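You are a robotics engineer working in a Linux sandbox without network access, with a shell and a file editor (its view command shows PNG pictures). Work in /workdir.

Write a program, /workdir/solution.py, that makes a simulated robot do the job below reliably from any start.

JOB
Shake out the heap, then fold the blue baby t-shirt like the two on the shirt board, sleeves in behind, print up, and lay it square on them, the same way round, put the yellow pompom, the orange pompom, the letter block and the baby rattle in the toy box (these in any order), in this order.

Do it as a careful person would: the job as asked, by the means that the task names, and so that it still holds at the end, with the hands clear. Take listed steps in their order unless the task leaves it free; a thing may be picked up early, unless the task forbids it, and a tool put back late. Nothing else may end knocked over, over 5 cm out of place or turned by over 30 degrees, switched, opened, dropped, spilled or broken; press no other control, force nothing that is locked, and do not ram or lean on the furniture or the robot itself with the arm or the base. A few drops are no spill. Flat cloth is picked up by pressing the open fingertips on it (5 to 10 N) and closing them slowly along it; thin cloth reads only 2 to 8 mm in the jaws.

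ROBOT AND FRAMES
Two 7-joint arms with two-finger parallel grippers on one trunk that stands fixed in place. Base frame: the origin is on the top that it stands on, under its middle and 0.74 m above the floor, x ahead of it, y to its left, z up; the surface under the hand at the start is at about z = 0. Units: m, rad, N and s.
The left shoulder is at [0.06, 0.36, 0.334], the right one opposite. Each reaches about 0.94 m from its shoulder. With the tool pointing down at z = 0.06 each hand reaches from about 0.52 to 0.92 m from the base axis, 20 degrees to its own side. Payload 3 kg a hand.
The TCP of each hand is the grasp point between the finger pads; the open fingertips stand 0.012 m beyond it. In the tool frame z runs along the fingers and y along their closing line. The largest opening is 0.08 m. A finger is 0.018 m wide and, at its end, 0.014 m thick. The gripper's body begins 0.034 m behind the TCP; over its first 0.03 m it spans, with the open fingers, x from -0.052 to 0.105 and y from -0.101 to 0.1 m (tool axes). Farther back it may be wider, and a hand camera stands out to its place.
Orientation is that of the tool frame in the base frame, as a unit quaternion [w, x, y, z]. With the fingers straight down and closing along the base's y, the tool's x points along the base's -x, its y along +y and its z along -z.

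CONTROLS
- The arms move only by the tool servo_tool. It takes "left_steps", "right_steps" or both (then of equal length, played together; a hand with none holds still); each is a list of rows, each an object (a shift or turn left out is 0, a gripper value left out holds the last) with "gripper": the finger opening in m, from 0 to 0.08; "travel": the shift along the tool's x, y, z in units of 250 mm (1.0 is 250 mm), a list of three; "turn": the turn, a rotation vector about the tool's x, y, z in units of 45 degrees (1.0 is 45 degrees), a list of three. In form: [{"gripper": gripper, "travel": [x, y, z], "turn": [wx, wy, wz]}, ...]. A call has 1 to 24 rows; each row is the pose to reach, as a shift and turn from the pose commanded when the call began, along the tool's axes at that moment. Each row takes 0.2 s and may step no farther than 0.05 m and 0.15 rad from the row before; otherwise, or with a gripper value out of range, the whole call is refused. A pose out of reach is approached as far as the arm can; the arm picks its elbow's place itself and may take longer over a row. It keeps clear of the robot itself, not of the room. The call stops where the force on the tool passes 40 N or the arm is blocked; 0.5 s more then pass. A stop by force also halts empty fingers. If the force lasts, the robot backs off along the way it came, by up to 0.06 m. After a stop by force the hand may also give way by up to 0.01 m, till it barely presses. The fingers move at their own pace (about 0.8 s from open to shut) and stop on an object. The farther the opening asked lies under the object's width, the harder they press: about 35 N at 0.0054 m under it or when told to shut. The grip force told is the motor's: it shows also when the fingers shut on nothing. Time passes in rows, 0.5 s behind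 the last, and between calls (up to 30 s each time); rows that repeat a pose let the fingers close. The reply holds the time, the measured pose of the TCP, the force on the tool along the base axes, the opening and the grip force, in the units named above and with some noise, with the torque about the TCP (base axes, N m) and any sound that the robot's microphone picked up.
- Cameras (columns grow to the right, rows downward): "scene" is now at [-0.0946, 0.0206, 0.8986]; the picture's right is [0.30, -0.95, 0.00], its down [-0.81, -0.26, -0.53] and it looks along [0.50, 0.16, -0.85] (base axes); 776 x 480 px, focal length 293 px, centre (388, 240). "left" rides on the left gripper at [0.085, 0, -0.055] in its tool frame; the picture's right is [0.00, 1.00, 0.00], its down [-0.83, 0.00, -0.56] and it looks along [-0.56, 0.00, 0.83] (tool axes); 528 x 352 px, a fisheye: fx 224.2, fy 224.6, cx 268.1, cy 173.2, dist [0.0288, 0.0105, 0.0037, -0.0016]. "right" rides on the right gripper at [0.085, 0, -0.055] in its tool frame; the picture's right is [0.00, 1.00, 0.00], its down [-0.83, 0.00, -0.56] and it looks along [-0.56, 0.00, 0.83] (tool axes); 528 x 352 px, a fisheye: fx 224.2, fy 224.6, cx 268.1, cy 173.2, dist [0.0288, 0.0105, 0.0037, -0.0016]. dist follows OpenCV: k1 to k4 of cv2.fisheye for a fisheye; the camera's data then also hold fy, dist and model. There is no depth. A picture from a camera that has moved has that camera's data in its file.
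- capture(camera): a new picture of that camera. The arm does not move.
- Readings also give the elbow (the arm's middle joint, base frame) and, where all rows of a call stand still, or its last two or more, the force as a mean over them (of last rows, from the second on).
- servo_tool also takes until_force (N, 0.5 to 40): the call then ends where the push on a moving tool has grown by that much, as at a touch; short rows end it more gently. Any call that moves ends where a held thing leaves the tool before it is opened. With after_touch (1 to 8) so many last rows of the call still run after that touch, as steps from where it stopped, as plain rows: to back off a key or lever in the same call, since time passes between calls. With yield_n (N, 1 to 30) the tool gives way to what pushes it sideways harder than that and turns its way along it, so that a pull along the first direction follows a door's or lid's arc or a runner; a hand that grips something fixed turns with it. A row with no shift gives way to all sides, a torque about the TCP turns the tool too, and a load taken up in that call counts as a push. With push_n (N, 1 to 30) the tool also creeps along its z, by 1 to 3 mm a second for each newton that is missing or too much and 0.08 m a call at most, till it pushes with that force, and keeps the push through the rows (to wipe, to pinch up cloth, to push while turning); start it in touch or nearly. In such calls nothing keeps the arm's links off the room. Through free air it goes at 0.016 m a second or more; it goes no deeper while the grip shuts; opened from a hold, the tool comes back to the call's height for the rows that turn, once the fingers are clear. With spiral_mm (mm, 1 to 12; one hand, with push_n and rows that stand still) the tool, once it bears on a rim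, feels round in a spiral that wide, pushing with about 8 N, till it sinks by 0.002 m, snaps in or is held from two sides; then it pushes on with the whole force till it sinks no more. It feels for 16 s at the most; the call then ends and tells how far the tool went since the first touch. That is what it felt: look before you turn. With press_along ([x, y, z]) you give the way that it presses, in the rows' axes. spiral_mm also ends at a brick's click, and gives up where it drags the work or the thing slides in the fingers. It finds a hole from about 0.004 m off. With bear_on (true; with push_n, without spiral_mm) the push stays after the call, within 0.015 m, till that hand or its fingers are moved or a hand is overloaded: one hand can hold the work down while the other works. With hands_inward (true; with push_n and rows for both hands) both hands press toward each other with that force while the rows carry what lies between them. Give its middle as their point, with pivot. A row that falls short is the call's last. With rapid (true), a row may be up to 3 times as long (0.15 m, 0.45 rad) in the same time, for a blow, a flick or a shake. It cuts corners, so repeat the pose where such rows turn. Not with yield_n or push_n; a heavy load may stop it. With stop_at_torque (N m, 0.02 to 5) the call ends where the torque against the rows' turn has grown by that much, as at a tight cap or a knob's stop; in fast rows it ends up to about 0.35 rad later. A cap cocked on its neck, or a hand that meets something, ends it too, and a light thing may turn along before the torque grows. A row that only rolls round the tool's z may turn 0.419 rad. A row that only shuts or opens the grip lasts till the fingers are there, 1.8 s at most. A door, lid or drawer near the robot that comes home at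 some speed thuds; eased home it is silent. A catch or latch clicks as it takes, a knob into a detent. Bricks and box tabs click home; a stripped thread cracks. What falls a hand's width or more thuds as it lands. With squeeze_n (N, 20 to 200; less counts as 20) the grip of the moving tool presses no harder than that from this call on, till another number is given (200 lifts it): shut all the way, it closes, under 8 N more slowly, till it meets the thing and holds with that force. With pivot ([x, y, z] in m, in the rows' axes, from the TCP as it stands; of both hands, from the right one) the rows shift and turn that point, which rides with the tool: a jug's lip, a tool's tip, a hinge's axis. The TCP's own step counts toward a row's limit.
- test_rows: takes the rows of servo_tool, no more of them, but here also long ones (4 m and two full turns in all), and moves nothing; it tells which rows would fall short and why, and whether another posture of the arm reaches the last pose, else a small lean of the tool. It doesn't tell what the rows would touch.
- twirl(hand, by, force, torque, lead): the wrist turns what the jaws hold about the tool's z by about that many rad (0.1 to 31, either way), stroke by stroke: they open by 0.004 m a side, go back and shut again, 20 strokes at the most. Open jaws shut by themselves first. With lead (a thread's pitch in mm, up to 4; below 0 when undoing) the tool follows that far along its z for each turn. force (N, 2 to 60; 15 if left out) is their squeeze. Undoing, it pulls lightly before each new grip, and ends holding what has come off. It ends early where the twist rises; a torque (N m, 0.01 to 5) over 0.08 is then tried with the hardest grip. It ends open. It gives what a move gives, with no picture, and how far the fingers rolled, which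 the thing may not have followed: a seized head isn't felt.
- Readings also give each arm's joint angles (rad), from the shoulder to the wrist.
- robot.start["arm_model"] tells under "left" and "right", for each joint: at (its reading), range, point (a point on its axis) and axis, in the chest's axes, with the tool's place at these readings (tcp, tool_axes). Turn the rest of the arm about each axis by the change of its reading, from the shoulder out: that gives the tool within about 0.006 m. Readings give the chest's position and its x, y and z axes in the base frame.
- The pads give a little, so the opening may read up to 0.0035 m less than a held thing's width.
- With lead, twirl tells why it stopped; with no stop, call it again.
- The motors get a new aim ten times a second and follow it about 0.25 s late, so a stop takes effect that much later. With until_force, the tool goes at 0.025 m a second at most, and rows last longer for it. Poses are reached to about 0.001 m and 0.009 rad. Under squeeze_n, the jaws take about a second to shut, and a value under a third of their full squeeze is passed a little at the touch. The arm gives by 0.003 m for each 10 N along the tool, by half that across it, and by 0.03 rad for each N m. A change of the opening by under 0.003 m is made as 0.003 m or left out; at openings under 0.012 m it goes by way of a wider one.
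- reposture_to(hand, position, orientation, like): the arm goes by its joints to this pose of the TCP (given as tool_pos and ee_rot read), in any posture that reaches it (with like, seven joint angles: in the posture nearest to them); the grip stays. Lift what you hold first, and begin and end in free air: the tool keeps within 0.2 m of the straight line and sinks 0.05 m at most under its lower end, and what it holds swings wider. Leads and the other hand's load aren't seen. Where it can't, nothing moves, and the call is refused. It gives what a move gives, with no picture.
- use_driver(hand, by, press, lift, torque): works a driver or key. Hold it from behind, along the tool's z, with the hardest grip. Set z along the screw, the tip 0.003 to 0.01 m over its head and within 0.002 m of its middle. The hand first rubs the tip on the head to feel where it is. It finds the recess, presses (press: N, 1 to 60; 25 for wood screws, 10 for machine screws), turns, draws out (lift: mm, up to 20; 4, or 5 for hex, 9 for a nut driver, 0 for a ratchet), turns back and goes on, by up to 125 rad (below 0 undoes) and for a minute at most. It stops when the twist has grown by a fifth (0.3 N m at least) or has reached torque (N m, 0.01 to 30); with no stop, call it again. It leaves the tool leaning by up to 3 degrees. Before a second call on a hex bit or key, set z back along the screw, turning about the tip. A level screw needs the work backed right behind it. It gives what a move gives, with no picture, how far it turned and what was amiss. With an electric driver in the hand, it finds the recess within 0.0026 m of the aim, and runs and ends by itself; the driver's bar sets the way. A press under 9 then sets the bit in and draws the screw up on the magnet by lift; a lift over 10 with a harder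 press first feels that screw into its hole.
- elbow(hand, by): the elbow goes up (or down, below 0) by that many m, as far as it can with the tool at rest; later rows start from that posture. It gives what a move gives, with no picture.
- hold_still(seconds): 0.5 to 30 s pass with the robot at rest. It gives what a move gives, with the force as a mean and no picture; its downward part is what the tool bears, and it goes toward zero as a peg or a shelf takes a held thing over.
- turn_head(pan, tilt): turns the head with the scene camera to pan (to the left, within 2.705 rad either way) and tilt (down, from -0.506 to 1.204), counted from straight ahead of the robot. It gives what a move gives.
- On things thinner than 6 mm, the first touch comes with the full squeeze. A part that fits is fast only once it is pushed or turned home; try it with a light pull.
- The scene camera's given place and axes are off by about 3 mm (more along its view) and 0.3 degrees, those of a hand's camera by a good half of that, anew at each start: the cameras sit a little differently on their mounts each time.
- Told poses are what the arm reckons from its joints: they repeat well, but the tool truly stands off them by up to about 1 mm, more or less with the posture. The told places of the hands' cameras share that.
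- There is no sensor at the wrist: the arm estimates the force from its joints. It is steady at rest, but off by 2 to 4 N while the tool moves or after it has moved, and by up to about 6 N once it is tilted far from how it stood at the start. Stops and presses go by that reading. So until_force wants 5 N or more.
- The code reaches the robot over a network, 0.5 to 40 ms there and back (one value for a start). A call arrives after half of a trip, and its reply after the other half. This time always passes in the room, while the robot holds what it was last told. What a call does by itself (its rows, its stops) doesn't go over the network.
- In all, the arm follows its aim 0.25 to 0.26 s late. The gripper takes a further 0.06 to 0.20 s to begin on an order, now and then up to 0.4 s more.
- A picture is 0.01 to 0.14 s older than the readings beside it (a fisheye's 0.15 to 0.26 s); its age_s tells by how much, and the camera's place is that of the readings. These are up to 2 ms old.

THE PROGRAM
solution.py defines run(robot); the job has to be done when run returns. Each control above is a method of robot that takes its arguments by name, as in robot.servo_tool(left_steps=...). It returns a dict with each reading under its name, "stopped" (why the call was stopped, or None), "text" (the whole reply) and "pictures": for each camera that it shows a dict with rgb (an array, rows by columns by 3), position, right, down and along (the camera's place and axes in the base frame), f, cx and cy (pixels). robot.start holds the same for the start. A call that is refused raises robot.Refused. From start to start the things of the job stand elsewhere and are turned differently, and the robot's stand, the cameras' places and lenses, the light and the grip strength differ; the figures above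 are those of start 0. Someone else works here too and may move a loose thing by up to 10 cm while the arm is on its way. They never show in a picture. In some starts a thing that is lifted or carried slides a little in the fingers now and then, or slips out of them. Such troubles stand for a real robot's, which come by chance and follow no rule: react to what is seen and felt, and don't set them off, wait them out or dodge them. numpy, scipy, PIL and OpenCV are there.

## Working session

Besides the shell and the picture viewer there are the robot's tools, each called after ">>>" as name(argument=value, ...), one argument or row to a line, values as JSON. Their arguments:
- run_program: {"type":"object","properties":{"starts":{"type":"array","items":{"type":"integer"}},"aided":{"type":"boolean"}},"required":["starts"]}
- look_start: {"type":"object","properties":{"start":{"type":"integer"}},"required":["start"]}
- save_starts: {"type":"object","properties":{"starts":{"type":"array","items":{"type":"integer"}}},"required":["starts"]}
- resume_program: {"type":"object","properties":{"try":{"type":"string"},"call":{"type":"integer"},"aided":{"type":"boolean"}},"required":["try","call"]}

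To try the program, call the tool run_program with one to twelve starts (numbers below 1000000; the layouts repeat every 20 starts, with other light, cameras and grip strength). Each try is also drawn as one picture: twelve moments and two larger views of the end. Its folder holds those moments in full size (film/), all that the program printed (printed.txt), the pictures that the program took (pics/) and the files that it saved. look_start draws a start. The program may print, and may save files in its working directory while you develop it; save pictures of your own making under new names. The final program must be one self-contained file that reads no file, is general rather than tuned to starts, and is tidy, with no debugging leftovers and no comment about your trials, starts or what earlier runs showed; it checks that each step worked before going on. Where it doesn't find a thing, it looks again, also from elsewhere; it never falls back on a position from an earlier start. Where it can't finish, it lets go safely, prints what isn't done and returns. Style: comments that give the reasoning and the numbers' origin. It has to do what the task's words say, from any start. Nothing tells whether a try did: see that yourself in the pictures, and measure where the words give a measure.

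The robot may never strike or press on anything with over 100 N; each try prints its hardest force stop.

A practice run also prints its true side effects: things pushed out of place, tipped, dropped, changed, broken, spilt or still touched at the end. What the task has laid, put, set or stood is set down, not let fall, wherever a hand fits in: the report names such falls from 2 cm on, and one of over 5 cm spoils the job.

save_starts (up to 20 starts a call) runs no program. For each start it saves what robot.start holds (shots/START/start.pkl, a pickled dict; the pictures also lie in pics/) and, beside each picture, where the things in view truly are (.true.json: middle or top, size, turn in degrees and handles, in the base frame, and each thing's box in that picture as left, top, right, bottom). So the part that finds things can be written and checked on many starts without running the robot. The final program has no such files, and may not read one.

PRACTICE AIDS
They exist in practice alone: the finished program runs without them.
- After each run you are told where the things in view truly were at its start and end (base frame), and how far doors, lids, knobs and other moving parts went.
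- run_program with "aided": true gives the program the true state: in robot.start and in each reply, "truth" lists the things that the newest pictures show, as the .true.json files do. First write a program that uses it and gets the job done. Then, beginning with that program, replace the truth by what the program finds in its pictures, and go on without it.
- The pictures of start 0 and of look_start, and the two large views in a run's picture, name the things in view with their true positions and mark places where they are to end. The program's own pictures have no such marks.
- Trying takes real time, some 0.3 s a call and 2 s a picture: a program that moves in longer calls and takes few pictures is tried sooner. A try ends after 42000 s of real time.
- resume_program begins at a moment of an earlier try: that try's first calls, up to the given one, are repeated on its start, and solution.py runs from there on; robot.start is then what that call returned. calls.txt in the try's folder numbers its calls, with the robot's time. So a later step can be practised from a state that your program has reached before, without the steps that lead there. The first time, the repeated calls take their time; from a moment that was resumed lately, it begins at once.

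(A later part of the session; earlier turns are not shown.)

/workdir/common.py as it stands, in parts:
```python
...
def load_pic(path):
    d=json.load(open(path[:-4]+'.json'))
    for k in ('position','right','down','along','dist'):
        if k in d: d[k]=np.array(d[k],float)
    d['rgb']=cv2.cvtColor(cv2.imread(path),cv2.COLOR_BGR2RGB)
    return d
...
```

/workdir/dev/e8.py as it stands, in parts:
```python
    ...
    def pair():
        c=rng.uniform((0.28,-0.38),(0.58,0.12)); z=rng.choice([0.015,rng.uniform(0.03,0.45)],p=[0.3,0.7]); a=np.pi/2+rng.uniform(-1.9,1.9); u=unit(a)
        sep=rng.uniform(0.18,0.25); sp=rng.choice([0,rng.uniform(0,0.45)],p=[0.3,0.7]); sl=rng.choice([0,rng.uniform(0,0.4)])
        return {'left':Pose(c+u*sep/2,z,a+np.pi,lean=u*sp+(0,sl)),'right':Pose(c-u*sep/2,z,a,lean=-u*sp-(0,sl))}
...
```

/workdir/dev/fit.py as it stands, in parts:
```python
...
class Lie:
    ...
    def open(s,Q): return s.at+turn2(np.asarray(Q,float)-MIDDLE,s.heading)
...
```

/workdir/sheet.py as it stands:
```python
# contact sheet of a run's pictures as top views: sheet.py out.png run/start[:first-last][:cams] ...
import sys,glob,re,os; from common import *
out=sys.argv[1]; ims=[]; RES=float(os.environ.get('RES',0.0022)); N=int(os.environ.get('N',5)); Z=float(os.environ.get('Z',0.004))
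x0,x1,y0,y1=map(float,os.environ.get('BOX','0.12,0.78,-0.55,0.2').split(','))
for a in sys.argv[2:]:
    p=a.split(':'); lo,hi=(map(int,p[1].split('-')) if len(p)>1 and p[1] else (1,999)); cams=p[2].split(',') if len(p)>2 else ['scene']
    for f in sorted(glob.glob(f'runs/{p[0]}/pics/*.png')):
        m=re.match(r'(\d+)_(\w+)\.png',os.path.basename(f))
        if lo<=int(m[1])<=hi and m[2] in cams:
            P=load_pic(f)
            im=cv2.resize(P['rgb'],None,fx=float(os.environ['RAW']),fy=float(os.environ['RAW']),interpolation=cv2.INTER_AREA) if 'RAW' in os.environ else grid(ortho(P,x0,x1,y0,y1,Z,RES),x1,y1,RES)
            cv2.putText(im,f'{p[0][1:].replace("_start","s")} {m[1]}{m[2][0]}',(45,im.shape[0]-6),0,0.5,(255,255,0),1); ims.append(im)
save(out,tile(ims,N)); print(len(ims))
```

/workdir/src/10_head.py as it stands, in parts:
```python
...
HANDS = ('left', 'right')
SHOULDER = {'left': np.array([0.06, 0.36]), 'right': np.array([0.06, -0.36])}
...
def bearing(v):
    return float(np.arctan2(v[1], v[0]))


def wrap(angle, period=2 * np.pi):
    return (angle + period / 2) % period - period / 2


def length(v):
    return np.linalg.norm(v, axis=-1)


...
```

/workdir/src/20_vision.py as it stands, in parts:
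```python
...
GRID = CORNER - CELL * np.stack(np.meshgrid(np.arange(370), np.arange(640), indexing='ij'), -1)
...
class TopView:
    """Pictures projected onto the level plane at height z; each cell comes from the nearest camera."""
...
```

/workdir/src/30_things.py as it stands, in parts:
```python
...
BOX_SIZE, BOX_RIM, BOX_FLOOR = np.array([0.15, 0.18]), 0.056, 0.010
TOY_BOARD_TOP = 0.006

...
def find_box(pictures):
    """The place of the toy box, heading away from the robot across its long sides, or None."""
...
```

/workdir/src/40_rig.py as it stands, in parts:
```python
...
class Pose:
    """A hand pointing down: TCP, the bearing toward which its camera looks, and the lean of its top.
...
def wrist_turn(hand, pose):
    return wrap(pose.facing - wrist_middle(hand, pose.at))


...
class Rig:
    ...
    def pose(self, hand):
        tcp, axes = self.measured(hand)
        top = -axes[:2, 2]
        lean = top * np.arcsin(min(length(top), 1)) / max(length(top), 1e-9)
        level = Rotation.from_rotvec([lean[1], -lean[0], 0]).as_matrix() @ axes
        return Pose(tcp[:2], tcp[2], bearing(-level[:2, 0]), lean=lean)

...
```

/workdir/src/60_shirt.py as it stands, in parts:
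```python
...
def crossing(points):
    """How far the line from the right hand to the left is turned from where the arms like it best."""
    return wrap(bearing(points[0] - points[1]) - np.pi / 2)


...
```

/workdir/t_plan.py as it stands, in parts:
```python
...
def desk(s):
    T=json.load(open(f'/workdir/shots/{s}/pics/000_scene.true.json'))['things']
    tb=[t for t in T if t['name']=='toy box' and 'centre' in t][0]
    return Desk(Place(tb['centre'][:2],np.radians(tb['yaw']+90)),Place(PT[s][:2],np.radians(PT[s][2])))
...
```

```bash
cd /workdir; python3 - <<'E'
import json,glob,re,collections
D=[json.loads(l) for f in sorted(glob.glob('runs/011_*/data.jsonl')) for l in open(f)]
c=collections.Counter((d['kind'],re.sub(r'row [\d, ]+','',re.sub(r';[^)]*\)',')',d['text']))[:200]) for d in D)
for k,v in c.most_common(32): print(v,k)
R=[d for d in D if d['kind']=='real']; print(len(R))
import numpy as np
t=collections.Counter()
for d in R:
    e=max(np.linalg.norm(np.array(d['G'][h][:3])-d['got'][h][:3]) for h in d['G']); t['short' in d['text'],'short' in d['reply'],e>0.005]+=1
print(t)
print([d['reply'] for d in R if 'short' in d['reply']][0][:700])
E
cat runs/011_*/log.txt | grep stuck | head -3
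```

```text
3041 ('pair', 'every row is in reach')
2045 ('one', 'every row is in reach')
318 ('pair', 'left hand would fall short: (: the arm would meet the other arm)')
302 ('one', "right hand would fall short: (: the arm would meet the robot's body)")
233 ('one', 'left hand would fall short: (: the arm is stretched)')
176 ('pair', 'left hand would fall short: (: the arm is stretched)')
162 ('one', 'left hand would fall short: (: the arm would meet the other arm)')
129 ('one', "left hand would fall short: (: the arm would meet the robot's body)")
85 ('real', 'every row is in reach')
72 ('one', 'right hand would fall short: (: joint 4 at its end (1 is at the shoulder))')
71 ('pair', 'right hand would fall short: (: joint 4 at its end (1 is at the shoulder))')
69 ('one', 'right hand would fall short: (: joint 2, 4 at its end (1 is at the shoulder))')
67 ('pair', "right hand would fall short: (: the arm would meet the robot's body)")
40 ('pair', 'right hand would fall short: (: joint 2, 4 at its end (1 is at the shoulder))')
35 ('pair', 'left hand would fall short: (: the arm would meet the other arm)\nright hand would fall short: (: the arm would meet the other arm)')
32 ('pair', "left hand would fall short: (: the arm would meet the other arm)\nright hand would fall short: (: the arm would meet the robot's body)")
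24 ('real', 'left hand would fall short: (: the arm would meet the other arm)')
23 ('pair', "left hand would fall short: (: the arm would meet the robot's body)")
17 ('one', 'right hand would fall short: (: joint 7 at its end (1 is at the shoulder))')
15 ('pair', 'right hand would fall short: (: the arm would meet the other arm)')
14 ('one', 'right hand would fall short: (: the arm is stretched)')
12 ('pair', 'left hand would fall short: (: the arm would meet the other arm)\nright hand would fall short: (: joint 4 at its end (1 is at the shoulder))')
10 ('one', 'left hand would fall short: (: joint 7 at its end (1 is at the shoulder))')
8 ('pair', 'left hand would fall short: (: joint 4 at its end (1 is at the shoulder))')
7 ('one', 'right hand would fall short: (: joint 2, 7 at its end (1 is at the shoulder))')
7 ('one', 'right hand would fall short: (: joint 4, 7 at its end (1 is at the shoulder))')
6 ('pair', 'right hand would fall short: (: the arm is stretched)')
6 ('pair', "left hand would fall short: (: the arm is stretched)\nright hand would fall short: (: the arm would meet the robot's body)")
6 ('real', 'right hand would fall short: (: joint 2, 4 at its end (1 is at the shoulder))')
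4 ('pair', 'left hand would fall short: (: the arm is stretched)\nright hand would fall short: (: joint 4 at its end (1 is at the shoulder))')
3 ('pair', 'left hand would fall short: (: the arm is stretched)\nright hand would fall short: (: the arm would meet the other arm)')
3 ('real', 'left hand would fall short: (: the arm is stretched)')
128
Counter({(False, False, np.False_): 84, (True, True, np.True_): 42, (True, False, np.False_): 1, (False, True, np.True_): 1})
t: 38.7
left_tool_pos: [0.5538, -0.2692, 0.4265]
left_ee_rot: [0.141, 0.922, 0.357, -0.053]
left_force: [-0.7, -0.3, -0.5]
left_ft_torque: [0.08, -0.14, -0.07]
left_gripper_width: 0.0399
left_grip_force: 0.0
left_joint angles: [0.698, 1.005, 0.651, 0.41, -0.379, 1.546, -1.436]
left_elbow: [0.259, 0.1281, 0.4479]
left hand out of reach, approached as far as the arm can: row 11 (row 11: the arm is stretched; short by 0.022 m and 0.035 rad)
right_tool_pos: [0.4054, -0.4148, 0.4376]
right_ee_rot: [0.059, -0.334, 0.928, 0.151]
right_force: [0.2, 1.3, 0.2]
right_ft_torque: [0.04, 0.14, -0.03]
right_gripper_width: 0.0399
right_grip_force: 0.1
right_joint angles: [-0.463, -0.62, 0.101, 2.384, 0.363,
```

```bash
cd /workdir; cat > t_arm.py <<'E'
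import os,glob,sys,json,re; 
for f in ['src/10_head.py','src/40_rig.py']: exec(open(f).read())
D=[json.loads(l) for f in sorted(glob.glob('runs/011_*/data.jsonl')) for l in open(f)]
P=lambda j:Pose(j[:2],j[2],j[3],lean=j[4:])
def skeleton(hand,pose):
    axes=pose.axes(); up=-axes[:,2]; tcp=np.r_[pose.at,pose.z]; sh=np.r_[SHOULDER[hand],0.334]
    top=tcp+0.207*up; rad=top-sh; rad=rad-(rad@up)*up; rad/=length(rad)
    w=top-0.088*rad; d=length(w-sh); u=(w-sh)/d
    a=(0.3266**2-0.3928**2+d*d)/(2*d); h=np.sqrt(max(0.3266**2-a*a,0)); n=np.array([0,0,1])-u[2]*u; n/=length(n)
    return dict(sh=sh,e=sh+a*u+h*n,w=w,top=top,tcp=tcp,axes=axes,up=up,d=d)
def seg(a,b,n): return a+np.linspace(0,1,n)[:,None]*(b-a)
def parts(k):
    A=k['axes']
    return dict(upper=seg(k['sh'],k['e'],8),fore=seg(k['e'],k['w'],12),wrist=np.vstack([seg(k['w'],k['top'],3),seg(k['top']+0.04*k['up'],k['top']-0.08*k['up'],4)]),
        body=k['tcp']+seg(np.array([0,-0.08,-0.065]),np.array([0,0.08,-0.065]),5)@A.T,cam=(k['tcp']+A@[0.085,0,-0.065])[None],
        base=seg(k['sh']*(1,1,0),k['sh'],6))
if __name__=='__main__':
    R=[d for d in D if d['kind']=='real']
    err=np.array([skeleton(h,P(d['got'][h]))['e']-d['elbow'][h] for d in R for h in HANDS]); print('elbow err',np.percentile(length(err),[25,50,75,90,100]).round(3))
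    X=[];Y=[];names=None
    for d in D:
        if d['kind']!='pair' or re.search('stretched|its end|body',d['text']): continue
        L,Rr=(parts(skeleton(h,P(d['G'][h]))) for h in HANDS)
        f={}
        for a in L:
            for b in Rr:
                key=tuple(sorted((a,b))); f[key]=min(f.get(key,9),length(L[a][:,None]-Rr[b]).min())
        names=list(f); X.append([f[k] for k in names]); Y.append('short' in d['text'])
    X=np.array(X);Y=np.array(Y); print(len(Y),Y.sum())
    for i,k in enumerate(names):
        if X[:,i].min()<0.2: print(k,'min among ok',np.percentile(X[~Y,i],[0,0.3,1,5]).round(3),'fail',np.percentile(X[Y,i],[5,50,95]).round(3))
    np.savez('/tmp/pair.npz',X=X,Y=Y,names=np.array(names))
    for h in HANDS:
        for why in ('stretched','its end'):
            ds=[(skeleton(h,P(d['G'][h]))['d'],bool(re.search(h+'[^\n]*'+why,d['text'])) ,'short' in d['text']) for d in D if h in d['G'] and 'joint 7' not in d['text']]
            ds=np.array(ds); f=ds[ds[:,1]>0,0]; ok=ds[ds[:,2]==0,0]
            if len(f): print(h,why,'fail',np.percentile(f,[0,2,10,50,90,98,100]).round(3),'ok',np.percentile(ok,[0,1,99,100]).round(3))
E
python3 t_arm.py
```

```text
elbow err [0.042 0.115 0.243 0.356 0.472]
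3409 368
('fore', 'upper') min among ok [0.141 0.199 0.245 0.305] fail [0.191 0.325 0.417]
('upper', 'wrist') min among ok [0.09  0.154 0.18  0.248] fail [0.157 0.286 0.396]
('body', 'upper') min among ok [0.094 0.14  0.175 0.247] fail [0.183 0.334 0.442]
('cam', 'upper') min among ok [0.066 0.128 0.196 0.295] fail [0.143 0.333 0.506]
('fore', 'fore') min among ok [0.139 0.171 0.193 0.238] fail [0.114 0.203 0.272]
('fore', 'wrist') min among ok [0.049 0.083 0.105 0.152] fail [0.039 0.121 0.211]
('body', 'fore') min among ok [0.109 0.13  0.145 0.177] fail [0.134 0.189 0.248]
('cam', 'fore') min among ok [0.154 0.195 0.225 0.263] fail [0.176 0.257 0.326]
('base', 'fore') min among ok [0.161 0.237 0.263 0.336] fail [0.21  0.397 0.566]
('wrist', 'wrist') min among ok [0.109 0.13  0.146 0.18 ] fail [0.112 0.158 0.245]
('body', 'wrist') min among ok [0.131 0.147 0.167 0.196] fail [0.172 0.201 0.257]
('base', 'wrist') min among ok [0.144 0.184 0.207 0.287] fail [0.177 0.372 0.577]
('body', 'body') min among ok [0.177 0.181 0.184 0.195] fail [0.185 0.212 0.256]
('base', 'body') min among ok [0.108 0.138 0.164 0.222] fail [0.163 0.344 0.539]
('base', 'cam') min among ok [0.093 0.132 0.169 0.26 ] fail [0.107 0.316 0.598]
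left stretched fail [0.713 0.726 0.738 0.797 0.954 1.013 1.109] ok [0.13  0.202 0.712 0.723]
left its end fail [0.103 0.104 0.113 0.164 0.705 0.742 0.761] ok [0.13  0.202 0.712 0.723]
right stretched fail [0.724 0.725 0.727 0.741 0.784 0.831 0.85 ] ok [0.157 0.18  0.681 0.719]
right its end fail [0.02  0.055 0.1   0.145 0.177 0.249 0.665] ok [0.157 0.18  0.681 0.719]
```

```bash
cd /workdir; cat > /tmp/a.py <<'E'
exec(open('t_arm.py').read().split("if __name__")[0])
np.set_printoptions(precision=2,suppress=True,linewidth=200)
print(skeleton('left',Pose((0.4695,0.4145),0.3154,0))['e'],skeleton('right',Pose((0.5292,-0.0515),0.345,0))['e'])
R=[d for d in D if d['kind']=='real']
for d in R[:34]:
    o=''
    for h in HANDS:
        k=skeleton(h,P(d['got'][h])); u=(k['w']-k['sh'])/k['d']; e=np.array(d['elbow'][h])-k['sh']; e-=(e@u)*u; n=k['e']-k['sh']; n-=(n@u)*u
        o+=f" {h[0]} sw {np.degrees(np.arctan2(np.cross(n,e)@u,n@e)):4.0f} {np.array(d['got'][h])[[0,1,2,4,5]]} ez {d['elbow'][h][2]:.2f}"
    print(o,'SHORT' if 'short' in d['reply'] else '')
E
python3 /tmp/a.py
```

```text
[0.02 0.35 0.66] [ 0.14 -0.31  0.65]
 l sw   27 [ 0.18  0.1   0.4  -0.    0.36] ez 0.50 r sw    3 [ 0.42  0.07  0.39  0.01 -0.36] ez 0.66 
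 l sw   -7 [ 0.35 -0.16  0.24 -0.   -0.01] ez 0.62 r sw    2 [ 0.54 -0.28  0.24  0.    0.  ] ez 0.65 
 l sw  -38 [ 0.51 -0.26  0.13  0.   -0.  ] ez 0.43 r sw  -28 [ 0.29 -0.2   0.13 -0.   -0.  ] ez 0.62 
 l sw  162 [ 0.55 -0.27  0.43 -0.    0.3 ] ez 0.45 r sw   -2 [ 0.41 -0.41  0.44 -0.01 -0.33] ez 0.64 SHORT
 l sw  -30 [ 0.43 -0.17  0.24  0.23 -0.01] ez 0.55 r sw  -74 [ 0.33 -0.3   0.25 -0.2   0.01] ez 0.35 SHORT
 l sw   10 [ 0.46  0.06  0.4  -0.    0.23] ez 0.66 r sw  -84 [ 0.24 -0.01  0.4  -0.   -0.23] ez 0.42 
 l sw   12 [ 0.37 -0.01  0.31 -0.    0.01] ez 0.65 r sw  -43 [ 0.48 -0.2   0.31  0.01 -0.01] ez 0.59 SHORT
 l sw  -22 [ 0.4  -0.31  0.38  0.01  0.35] ez 0.57 r sw  -10 [ 0.23 -0.44  0.38 -0.01 -0.35] ez 0.53 
 l sw    3 [ 0.41 -0.02  0.43 -0.   -0.  ] ez 0.66 r sw  -83 [ 0.24 -0.14  0.43 -0.01 -0.  ] ez 0.43 
 l sw   -4 [ 0.4  -0.08  0.23  0.   -0.  ] ez 0.63 r sw  -27 [ 0.52 -0.28  0.22  0.01  0.  ] ez 0.62 SHORT
 l sw    3 [ 0.38 -0.01  0.27 -0.04  0.01] ez 0.66 r sw  -33 [ 0.49 -0.18  0.27  0.04 -0.01] ez 0.62 SHORT
 l sw   22 [ 0.26  0.17  0.42 -0.07  0.04] ez 0.57 r sw  -42 [ 0.41  0.06  0.43  0.06 -0.04] ez 0.60 
 l sw    7 [ 0.19 -0.16  0.36 -0.41 -0.08] ez 0.65 r sw   -5 [ 0.37 -0.13  0.36  0.41  0.08] ez 0.66 
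 l sw   35 [ 0.23  0.08  0.31 -0.2  -0.04] ez 0.58 r sw   13 [0.43 0.12 0.31 0.19 0.04] ez 0.61 
 l sw   -7 [ 0.49 -0.11  0.23  0.29  0.06] ez 0.58 r sw  -75 [ 0.27 -0.15  0.23 -0.3  -0.06] ez 0.37 
 l sw    1 [ 0.3  -0.13  0.29 -0.    0.1 ] ez 0.65 r sw  -19 [ 0.46 -0.26  0.29 -0.   -0.11] ez 0.64 SHORT
 l sw    2 [ 0.35 -0.07  0.31 -0.03  0.01] ez 0.65 r sw  -25 [ 0.45 -0.25  0.31  0.03 -0.01] ez 0.63 SHORT
 l sw    1 [ 0.43  0.02  0.2  -0.06  0.35] ez 0.65 r sw   24 [ 0.57 -0.11  0.2   0.06 -0.35] ez 0.60 
 l sw   -2 [ 0.51 -0.01  0.28  0.01  0.06] ez 0.63 r sw  -56 [ 0.33 -0.17  0.28 -0.01 -0.06] ez 0.50 
 l sw   -2 [ 0.39 -0.08  0.27 -0.02 -0.  ] ez 0.64 r sw  -24 [ 0.46 -0.28  0.27  0.02  0.01] ez 0.64 SHORT
 l sw  -14 [ 0.48 -0.19  0.16  0.16  0.02] ez 0.52 r sw  -77 [ 0.33 -0.27  0.17 -0.14 -0.02] ez 0.38 SHORT
 l sw   27 [ 0.25 -0.23  0.2  -0.21  0.41] ez 0.59 r sw   -7 [ 0.46 -0.35  0.2   0.22 -0.44] ez 0.65 SHORT
 l sw   19 [ 0.27  0.12  0.12 -0.01  0.34] ez 0.64 r sw  -41 [ 0.46  0.1   0.13 -0.   -0.35] ez 0.53 
 l sw   23 [ 0.2  -0.09  0.15 -0.33  0.22] ez 0.62 r sw  -21 [ 0.38 -0.2   0.15  0.34 -0.21] ez 0.64 
 l sw  -19 [ 0.28 -0.25  0.22 -0.18  0.11] ez 0.59 r sw  -21 [ 0.45 -0.36  0.22  0.17 -0.11] ez 0.64 
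 l sw  -10 [ 0.42 -0.16  0.24  0.21  0.44] ez 0.61 r sw  -39 [ 0.33 -0.33  0.25 -0.18 -0.39] ez 0.50 SHORT
 l sw  -41 [ 0.42 -0.24  0.33 -0.   -0.  ] ez 0.54 r sw  -38 [ 0.25 -0.4   0.34 -0.   -0.  ] ez 0.45 SHORT
 l sw  -27 [ 0.34  0.16  0.21 -0.14  0.33] ez 0.62 r sw  -27 [ 0.52  0.06  0.21  0.14 -0.31] ez 0.58 
 l sw  -53 [ 0.49 -0.25  0.33  0.22  0.39] ez 0.50 r sw  -11 [ 0.3  -0.37  0.33 -0.23 -0.39] ez 0.51 
 l sw  -27 [ 0.39  0.16  0.28 -0.    0.  ] ez 0.62 r sw  -30 [ 0.57  0.01  0.28 -0.   -0.  ] ez 0.58 
 l sw  -11 [ 0.41  0.02  0.28 -0.06  0.16] ez 0.65 r sw   39 [ 0.59  0.06  0.28  0.07 -0.16] ez 0.55 
 l sw  -29 [ 0.36  0.13  0.28 -0.08  0.33] ez 0.61 r sw  -26 [ 0.55  0.08  0.28  0.08 -0.33] ez 0.59 
 l sw  -42 [ 0.42 -0.19  0.24 -0.   -0.  ] ez 0.54 r sw   50 [ 0.23 -0.19  0.24  0.01  0.  ] ez 0.46 
 l sw  -33 [ 0.41 -0.14  0.35  0.   -0.01] ez 0.60 r sw   33 [ 0.17 -0.12  0.35 -0.    0.  ] ez 0.54 
```

```bash
cd /workdir; cat > /tmp/a.py <<'E'
exec(open('t_arm.py').read().split("if __name__")[0])
np.set_printoptions(precision=2,suppress=True,linewidth=200)
z=np.load('/tmp/pair.npz'); X,Y,N=z['X'],z['Y'],[tuple(n) for n in z['names']]
def table(name,s,Y,bins):
    print(name,' '.join(f'{a:.2f}:{Y[(s>=a)&(s<b)].sum()}/{((s>=a)&(s<b)).sum()}' for a,b in zip(bins,bins[1:])))
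fw=X[:,N.index(('fore','wrist'))]; ww=X[:,N.index(('wrist','wrist'))]
table('fw',fw,Y,np.r_[0,np.arange(0.08,0.27,0.02),1]); table('ww',ww,Y,np.r_[0,np.arange(0.08,0.27,0.02),1])
S=[];Z=[];Y=[];C=[]
def d2(p,a,b): t=np.clip((p-a)@(b-a)/((b-a)@(b-a)),0,1); return length(a+t*(b-a)-p)
for d in D:
    if d['kind']!='pair' or re.search('stretched|its end|body',d['text']): continue
    G={h:P(d['G'][h]) for h in HANDS}; W={h:G[h].at+0.22*G[h].lean for h in HANDS}
    S.append(min(d2(W[a],SHOULDER[b],W[b]) for a,b in (HANDS,HANDS[::-1]))); Z.append(G['left'].z); Y.append('short' in d['text']); C.append([*(G['left'].at+G['right'].at)/2,np.degrees(crossing(np.array([G[h].at for h in HANDS]))) if 0 else np.degrees(wrap(bearing(G['left'].at-G['right'].at)-np.pi/2)),length(G['left'].at-G['right'].at),*G['left'].lean,G['left'].z])
S,Z,Y,C=map(np.array,(S,Z,Y,C))
for lo,hi in ((0,0.1),(0.1,0.25),(0.25,0.5)):
    m=(Z>lo)&(Z<hi); table(f'2d z{lo}',S[m],Y[m],np.r_[0,np.arange(0.08,0.27,0.02),1])
print(C[Y&(S>0.22)][:30])
# single-hand limits
for h in HANDS:
  for why in ("robot's body",'other arm','joint 4','joint 2'):
    F=np.array([[*d['G'][h][:3],wrap(d['G'][h][3]),*d['G'][h][4:]] for d in D if d['kind']=='one' and h in d['G'] and why in d['text']])
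    if len(F): print(h,why,len(F),np.percentile(F[:,:3],[0,10,50,90,100],axis=0).T.tolist().__repr__()[:0],np.percentile(F[:,:3],[0,10,50,90,100],axis=0).T.ravel())
im=np.full((760,1300,3),255,np.uint8)
for d in D:
    if d['kind']!='one': continue
    h=list(d['G'])[0]; j=d['G'][h]; t=d['text']
    if 'joint 7' in t: continue
    col=(0,180,0) if 'short' not in t else (0,0,255) if 'body' in t else (255,0,0) if 'other arm' in t else (0,0,0) if 'stretch' in t else (255,0,255)
    w=np.array(j[:2])+0.2*np.array(j[4:])
    cv2.circle(im,(int((0.2-w[1])*750)+(h=='right')*650,int((0.85-w[0])*750)+50),2 if j[2]<0.15 else 4,col,-1 if j[2]<0.15 else 1)
for k in (0,650):
  for y in np.arange(-0.6,0.21,0.1): cv2.putText(im,f'{y:.1f}',(int((0.2-y)*750)+k-12,20),0,0.4,(0,0,0))
for x in np.arange(0,0.81,0.1): cv2.putText(im,f'{x:.1f}',(0,int((0.85-x)*750)+54),0,0.4,(0,0,0))
cv2.imwrite('pics/a.png',im)
E
python3 /tmp/a.py
```

```text
fw 0.00:77/85 0.08:42/56 0.10:62/100 0.12:71/124 0.14:45/122 0.16:33/161 0.18:15/218 0.20:11/253 0.22:3/269 0.24:4/305 0.26:5/1716
ww 0.00:0/0 0.08:4/4 0.10:32/36 0.12:63/83 0.14:95/140 0.16:71/153 0.18:43/290 0.20:26/355 0.22:13/371 0.24:12/408 0.26:9/1569
2d z0 0.00:54/78 0.08:22/39 0.10:13/39 0.12:18/52 0.14:17/69 0.16:14/76 0.18:14/101 0.20:9/132 0.22:2/125 0.24:1/111 0.26:3/668
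2d z0.1 0.00:35/45 0.08:7/15 0.10:11/24 0.12:9/23 0.14:10/30 0.16:3/28 0.18:0/73 0.20:0/68 0.22:0/76 0.24:0/53 0.26:1/354
2d z0.25 0.00:51/61 0.08:18/25 0.10:22/42 0.12:18/39 0.14:12/36 0.16:3/44 0.18:1/95 0.20:0/82 0.22:0/102 0.24:0/83 0.26:0/521
[[  0.51  -0.3  -40.44   0.19   0.06   0.08   0.01]
 [  0.42  -0.36 -60.99   0.18   0.18   0.1    0.07]
 [  0.49  -0.2  -96.54   0.2    0.12   0.23   0.01]
 [  0.33  -0.33 -33.35   0.2    0.12   0.5    0.19]
 [  0.46  -0.34 -72.15   0.18   0.17   0.17   0.01]
 [  0.5   -0.37 -80.2    0.18   0.24   0.21   0.01]
 [  0.4   -0.32 -52.77   0.24   0.     0.     0.01]]
left robot's body 129  [ 0.12  0.14  0.2   0.33  0.45 -0.56 -0.42 -0.27 -0.03  0.15  0.01  0.01  0.01  0.32  0.5 ]
left other arm 162  [ 0.12  0.14  0.2   0.34  0.46 -0.6  -0.58 -0.46 -0.32 -0.15  0.01  0.01  0.27  0.45  0.5 ]
left joint 4 2  [0.14 0.14 0.16 0.18 0.18 0.12 0.12 0.13 0.14 0.14 0.01 0.03 0.09 0.15 0.16]
left joint 2 5  [ 0.12  0.13  0.47  0.59  0.64 -0.33 -0.3  -0.17  0.12  0.12  0.01  0.01  0.01  0.2   0.23]
right robot's body 302  [ 0.12  0.13  0.19  0.27  0.46 -0.6  -0.56 -0.41  0.02  0.15  0.01  0.01  0.01  0.27  0.47]
right other arm 3  [0.13 0.17 0.32 0.33 0.34 0.12 0.12 0.14 0.14 0.14 0.19 0.23 0.41 0.45 0.47]
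right joint 4 79  [ 0.12  0.15  0.21  0.28  0.3  -0.43 -0.37 -0.28 -0.18 -0.13  0.01  0.01  0.01  0.09  0.14]
right joint 2 77  [ 0.12  0.13  0.16  0.25  0.31 -0.58 -0.48 -0.27 -0.18 -0.03  0.01  0.01  0.15  0.29  0.42]
```

View /workdir/pics/a.png

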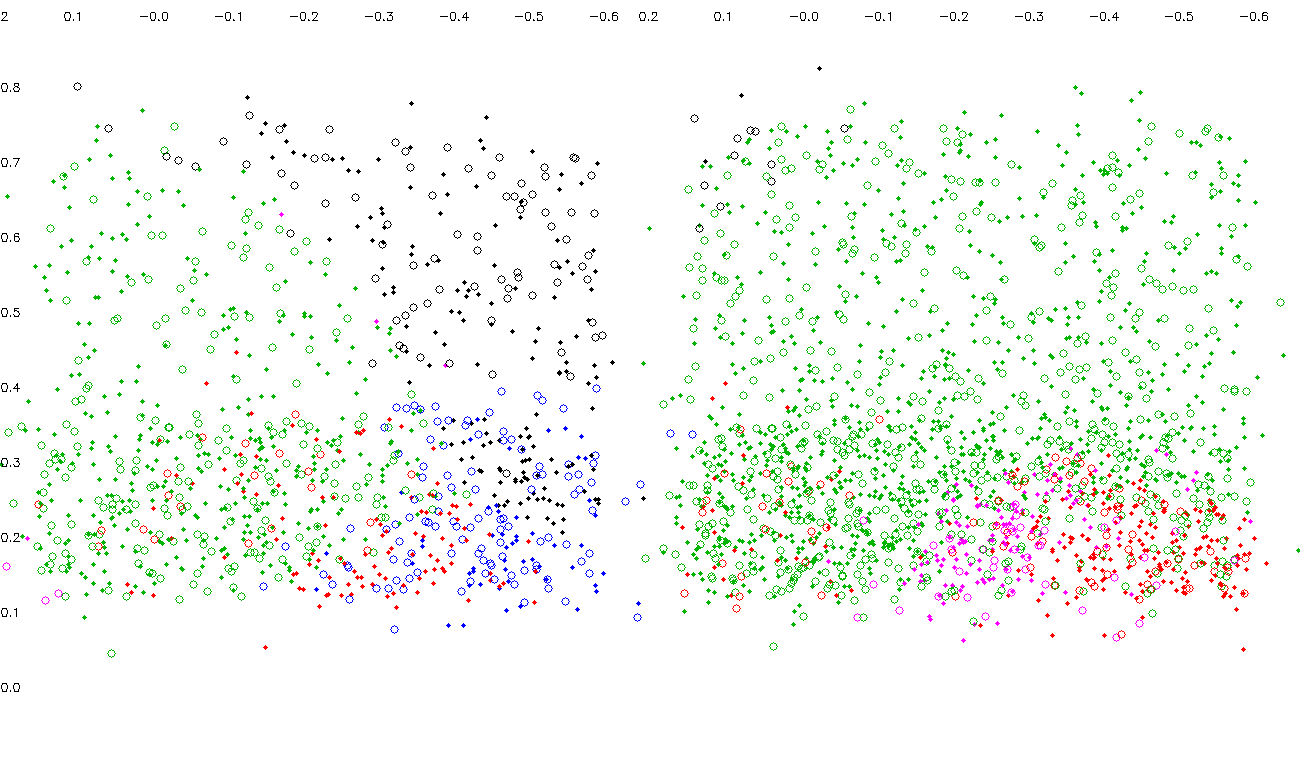

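```bash
cd /workdir; cat > /tmp/a.py <<'E'
exec(open('t_arm.py').read().split("if __name__")[0])
np.set_printoptions(precision=2,suppress=True,linewidth=200)
for h in HANDS:
  rows=[]
  for d in D:
    if d['kind']!='one' or h not in d['G']: continue
    p=P(d['G'][h]); w=p.at+0.2*p.lean
    if min(length(w-s) for s in SHOULDER.values())>0.28 and length(w-SHOULDER[h])<0.78 and w[0]>0.15:
        rows.append((wrist_turn(h,p),'short' in d['text'],*p.at,p.z,*p.lean,'joint 7' in d['text']))
  rows=np.array(rows,float); b=np.arange(-2.8,2.81,0.4)
  print(h,' '.join(f'{a:.1f}:{int(rows[(rows[:,0]>=a)&(rows[:,0]<a+0.4),1].sum())}/{((rows[:,0]>=a)&(rows[:,0]<a+0.4)).sum()}' for a in b[:-1]))
  print(rows[(rows[:,1]>0)&(np.abs(rows[:,0])<2.0)][:22,[0,2,3,4,5,6]])
# pairs: failure rate by the least distance of a wrist from a shoulder
def d2(p,a,b): t=np.clip((p-a)@(b-a)/((b-a)@(b-a)),0,1); return length(a+t*(b-a)-p)
R=[]
for d in D:
    if d['kind']=='one': continue
    G={h:P(d['G'][h]) for h in HANDS}; W={h:G[h].at+0.22*G[h].lean for h in HANDS}
    R.append((min(d2(W[a],SHOULDER[b],W[b]) for a,b in (HANDS,HANDS[::-1])),min(length(W[a]-SHOULDER[a]) for a in HANDS),min(length(W[a]-SHOULDER[b]) for a,b in (HANDS,HANDS[::-1])),max(length(W[a]-SHOULDER[a]) for a in HANDS),G['left'].z,'short' in d['text'],max(abs(wrist_turn(h,G[h])) for h in HANDS)))
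R=np.array(R,float)
def table(name,s,Y,bins): print(name,' '.join(f'{a:.2f}:{int(Y[(s>=a)&(s<b)].sum())}/{((s>=a)&(s<b)).sum()}' for a,b in zip(bins,bins[1:])))
ok=[R[:,0]>0.18,R[:,1]>0.27,R[:,2]>0.27,R[:,3]<0.78]
for i,(n,b) in enumerate((('arm',np.arange(0.1,0.25,0.02)),('own',np.arange(0.14,0.34,0.02)),('other',np.arange(0.14,0.34,0.02)),('reach',np.arange(0.72,0.86,0.02)))):
  for lo,hi in ((0,0.06),(0.06,0.5)):
    m=np.all([o for k,o in enumerate(ok) if k!=i],0)&(R[:,4]>lo)&(R[:,4]<hi); table(f'{n} z>{lo}',R[m,i],R[m,5],b)
m=np.all(ok,0); print(m.sum(),R[m,5].sum()); print(R[m&(R[:,5]>0)])
E
python3 /tmp/a.py
```

```text
left -2.8:24/32 -2.4:21/35 -2.0:2/22 -1.6:0/27 -1.2:0/28 -0.8:2/37 -0.4:0/34 -0.0:0/26 0.4:1/34 0.8:0/28 1.2:2/28 1.6:3/41 2.0:0/37 2.4:1/39
[[-2.    0.31 -0.23  0.44  0.    0.  ]
 [ 1.68  0.37 -0.34  0.26 -0.    0.  ]
 [-0.68  0.75  0.06  0.47 -0.   -0.  ]
 [ 1.24  0.69 -0.06  0.48  0.    0.  ]
 [-0.52  0.35 -0.31  0.46  0.    0.  ]
 [ 1.46  0.35 -0.32  0.34  0.12 -0.02]
 [ 1.64  0.71 -0.02  0.43 -0.   -0.  ]
 [ 0.55  0.73 -0.03  0.46 -0.12 -0.06]
 [ 1.67  0.58 -0.19  0.45  0.13  0.  ]
 [-1.68  0.46 -0.36  0.29 -0.41  0.04]]
right -2.8:3/81 -2.4:1/99 -2.0:1/93 -1.6:2/88 -1.2:0/84 -0.8:0/75 -0.4:1/76 -0.0:0/85 0.4:1/91 0.8:1/93 1.2:1/70 1.6:3/62 2.0:24/98 2.4:31/93
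[[-1.3   0.16 -0.59  0.01  0.   -0.17]
 [ 1.27  0.34  0.14  0.41  0.   -0.  ]
 [ 1.94  0.19  0.1   0.01  0.06  0.05]
 [-1.32  0.15 -0.6   0.01  0.36  0.01]
 [-1.94  0.75 -0.06  0.49  0.    0.  ]
 [-0.32  0.63  0.04  0.48  0.31 -0.03]
 [ 1.88  0.17 -0.01  0.37 -0.   -0.  ]
 [ 0.66  0.63  0.09  0.48  0.24 -0.23]
 [ 1.97  0.29 -0.53  0.01  0.   -0.  ]
 [ 0.87  0.61  0.13  0.47  0.    0.  ]]
arm z>0 0.10:8/27 0.12:9/29 0.14:12/45 0.16:11/47 0.18:7/68 0.20:3/100 0.22:2/90
arm z>0.06 0.10:33/59 0.12:24/60 0.14:23/71 0.16:8/91 0.18:5/172 0.20:1/154 0.22:0/191
own z>0 0.14:11/12 0.16:11/17 0.18:12/26 0.20:11/27 0.22:8/34 0.24:5/30 0.26:1/53 0.28:1/53 0.30:1/60
own z>0.06 0.14:11/22 0.16:23/33 0.18:27/50 0.20:30/53 0.22:28/72 0.24:14/55 0.26:0/81 0.28:1/107 0.30:0/115
other z>0 0.14:0/0 0.16:0/0 0.18:1/1 0.20:1/2 0.22:0/1 0.24:0/4 0.26:1/13 0.28:1/5 0.30:0/18
other z>0.06 0.14:0/0 0.16:0/0 0.18:0/2 0.20:0/3 0.22:0/7 0.24:1/6 0.26:0/10 0.28:0/19 0.30:1/25
reach z>0 0.72:1/25 0.74:0/20 0.76:2/12 0.78:2/12 0.80:7/8 0.82:4/4 0.84:6/6
reach z>0.06 0.72:0/47 0.74:2/30 0.76:5/26 0.78:2/20 0.80:21/25 0.82:22/22 0.84:18/18
2310 23.0
[[0.32 0.41 0.6  0.76 0.44 1.   1.74]
 [0.19 0.44 0.43 0.56 0.08 1.   1.11]
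 [0.18 0.28 0.3  0.65 0.01 1.   1.01]
 [0.27 0.29 0.61 0.76 0.43 1.   1.29]
 [0.31 0.37 0.52 0.76 0.44 1.   0.75]
 [0.21 0.4  0.42 0.68 0.01 1.   0.91]
 [0.24 0.37 0.54 0.77 0.01 1.   0.63]
 [0.33 0.33 0.58 0.78 0.36 1.   1.11]
 [0.19 0.41 0.3  0.58 0.44 1.   1.74]
 [0.18 0.3  0.27 0.57 0.01 1.   1.28]
 [0.18 0.47 0.41 0.75 0.08 1.   1.3 ]
 [0.19 0.38 0.38 0.47 0.01 1.   2.37]
 [0.23 0.32 0.59 0.76 0.01 1.   1.64]
 [0.18 0.42 0.43 0.73 0.01 1.   0.96]
 [0.21 0.33 0.44 0.45 0.01 1.   2.08]
 [0.19 0.35 0.4  0.68 0.01 1.   0.77]
 [0.24 0.43 0.58 0.78 0.45 1.   0.62]
 [0.19 0.44 0.4  0.56 0.1  1.   1.19]
 [0.19 0.5  0.62 0.66 0.01 1.   1.15]
 [0.19 0.46 0.45 0.49 0.01 1.   1.22]
 [0.19 0.45 0.61 0.69 0.39 1.   1.94]
 [0.21 0.42 0.57 0.77 0.39 1.   0.6 ]
 [0.2  0.32 0.37 0.49 0.01 1.   0.8 ]]
```

```bash
cd /workdir; python3 - <<'E'
import json
for s in range(20):
    T=json.load(open(f'shots/{s}/pics/000_scene.true.json'))['things']
    tb=[t for t in T if t['name']=='toy box' and 'centre' in t][0]
    u=[t for t in T if t['name']=='sewing tub']
    print(s,tb['centre'][:2],u and (u[0]['centre'],u[0].get('size'),u[0]['yaw']), u and round(u[0]['centre'][1]-u[0]['size'][0]/2-tb['centre'][1],3))
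E
BOX=0.4,0.85,-0.15,0.45 Z=0.07 RES=0.002 N=6 python3 sheet.py pics/a.png $(for r in runs/009_* runs/010_* runs/011_*; do echo ${r#runs/}:3-3; done)
```

```text
0 [0.472, 0.168] ([0.678, 0.201, 0.035], [0.27, 0.2, 0.07], -90.0) -0.102
1 [0.474, 0.176] ([0.679, 0.18, 0.035], [0.27, 0.2, 0.07], -90.0) -0.131
2 [0.429, 0.255] ([0.629, 0.28, 0.035], [0.27, 0.2, 0.07], -90.0) -0.11
3 [0.467, 0.184] ([0.677, 0.201, 0.035], [0.27, 0.2, 0.07], -90.0) -0.118
4 [0.469, 0.186] ([0.679, 0.18, 0.035], [0.27, 0.2, 0.07], -90.0) -0.141
5 [0.416, 0.146] ([0.629, 0.18, 0.035], [0.27, 0.2, 0.07], -90.0) -0.101
6 [0.479, 0.155] ([0.679, 0.18, 0.035], [0.27, 0.2, 0.07], -90.0) -0.11
7 [0.465, 0.165] ([0.676, 0.156, 0.035], [0.27, 0.2, 0.07], -90.0) -0.144
8 [0.471, 0.235] ([0.68, 0.274, 0.035], [0.27, 0.2, 0.07], -89.0) -0.096
9 [0.479, 0.155] ([0.679, 0.18, 0.035], [0.27, 0.2, 0.07], -90.0) -0.11
10 [0.479, 0.255] ([0.679, 0.28, 0.035], [0.27, 0.2, 0.07], -90.0) -0.11
11 [0.473, 0.12] ([0.676, 0.172, 0.035], [0.27, 0.2, 0.07], -91.0) -0.083
12 [0.478, 0.271] ([0.679, 0.28, 0.035], [0.27, 0.2, 0.07], -90.0) -0.126
13 [0.465, 0.247] ([0.674, 0.234, 0.035], [0.27, 0.2, 0.07], -89.0) -0.148
14 [0.467, 0.199] ([0.675, 0.163, 0.035], [0.27, 0.2, 0.07], -90.0) -0.171
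15 [0.464, 0.23] ([0.678, 0.235, 0.035], [0.27, 0.2, 0.07], -89.0) -0.13
16 [0.479, 0.205] ([0.679, 0.23, 0.035], [0.27, 0.2, 0.07], -90.0) -0.11
17 [0.468, 0.163] ([0.672, 0.233, 0.035], [0.27, 0.2, 0.07], -91.0) -0.065
18 [0.479, 0.155] ([0.681, 0.163, 0.035], [0.27, 0.2, 0.07], -91.0) -0.127
19 [0.476, 0.191] ([0.679, 0.18, 0.035], [0.27, 0.2, 0.07], -90.0) -0.146
13
```

View /workdir/pics/a.png

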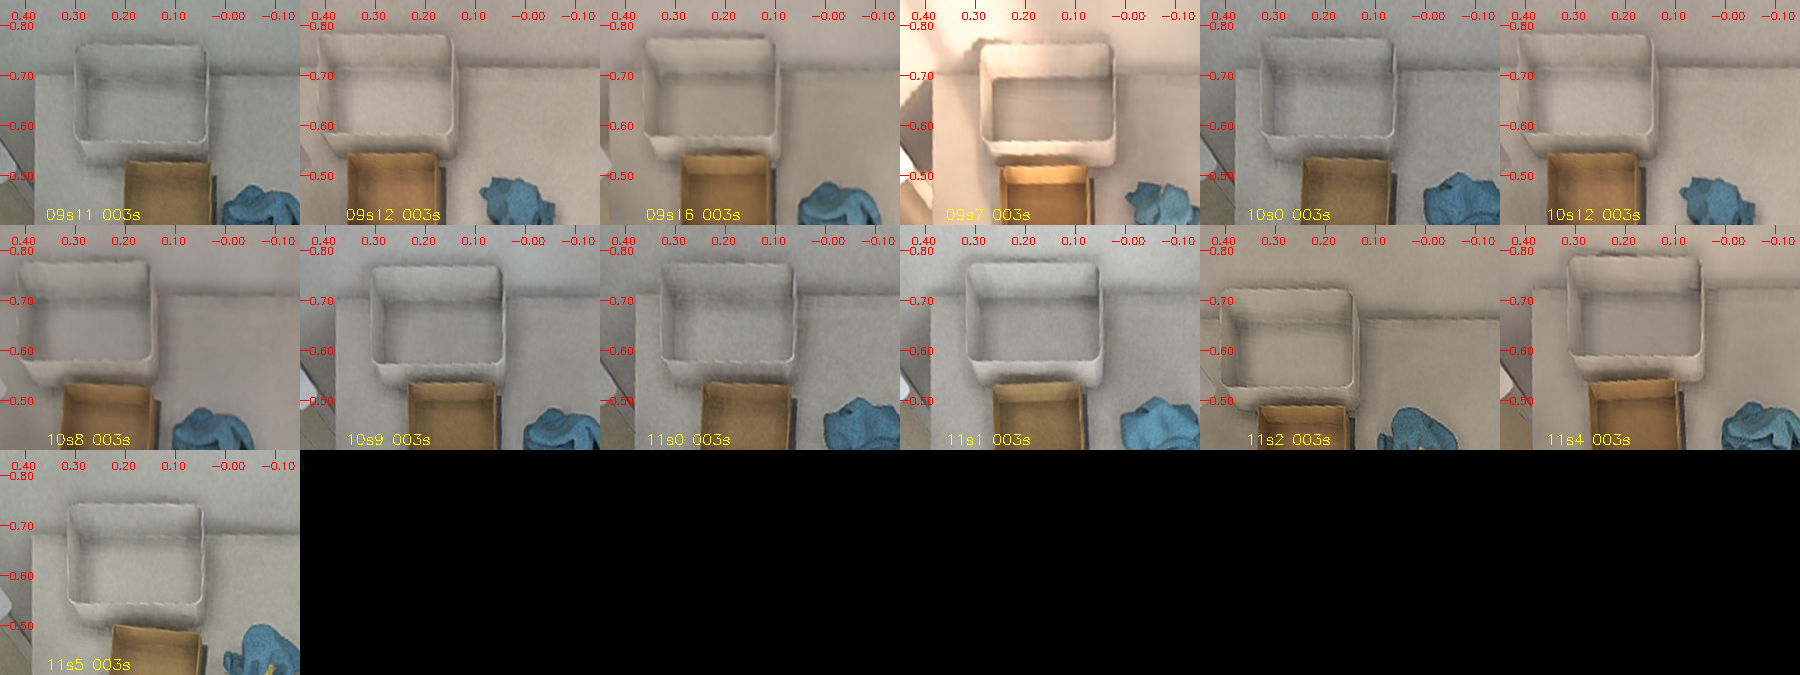

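```bash
cd /workdir; cat >> src/30_things.py <<'E'


def find_tub_side(pictures, box):
    """The y of the right side of the sewing tub, which stands behind the box and is grey like the desk.

    Its rim shows as a thin bright line along x. If it doesn't, the side is put at the end of the search.
    """
    view = TopView(pictures, TUB_RIM)
    rows, ys = np.abs(GRID[:, 0, 0] - box.at[0] - 0.19) < 0.04, GRID[0, :, 1]
    brightness = np.log(view.rgb[rows].mean((0, 2)) + 1)
    ridge = brightness - (np.roll(brightness, 3) + np.roll(brightness, -3)) / 2
    ridge[np.abs(ys - box.at[1] + 0.115) > 0.075] = 0
    return ys[ridge.argmax()] - 0.004 if ridge.max() > 0.03 else box.at[1] - 0.19
E
sed -i 's/^TOY_BOARD_TOP = 0.006/TOY_BOARD_TOP, TUB_RIM = 0.006, 0.07/' src/30_things.py
cat > /tmp/a.py <<'E'
import glob,json,sys
for f in sorted(glob.glob('src/[1-3]*.py')): exec(open(f).read().replace("    return ys[ridge.argmax()]","    print(round(ridge.max(),3),end=' ');return ys[ridge.argmax()]"))
sys.path.insert(0,'.'); import common as C
for f in sorted(glob.glob('runs/0[01][019]_*/pics/00[34]_scene.png')):
    s=int(f.split('start')[1].split('/')[0]); T=json.load(open(f'shots/{s}/pics/000_scene.true.json'))['things']
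    u=[t for t in T if t['name']=='sewing tub'][0]; p=C.load_pic(f); b=find_box([p])
    if b is None: print(f,'nobox'); continue
    print(s,round(find_tub_side([p],b)-(u['centre'][1]-0.135),3),end=' | ')
E
python3 /tmp/a.py
```

```text
0.266 11 -0.005 | 0.173 12 -0.003 | 0.158 16 -0.003 | 0.179 2 -0.015 | 0.267 7 -0.003 | 0.151 8 0.005 | 0.175 0 -0.01 | 0.173 12 -0.003 | 0.214 13 -0.005 | 0.218 3 -0.014 | 0.155 8 0.005 | 0.337 9 -0.007 | 0.175 0 -0.01 | 0.269 1 0.001 | 0.195 2 -0.005 | 0.217 3 -0.014 | 0.339 4 -0.003 | 0.223 5 -0.003 | 
```

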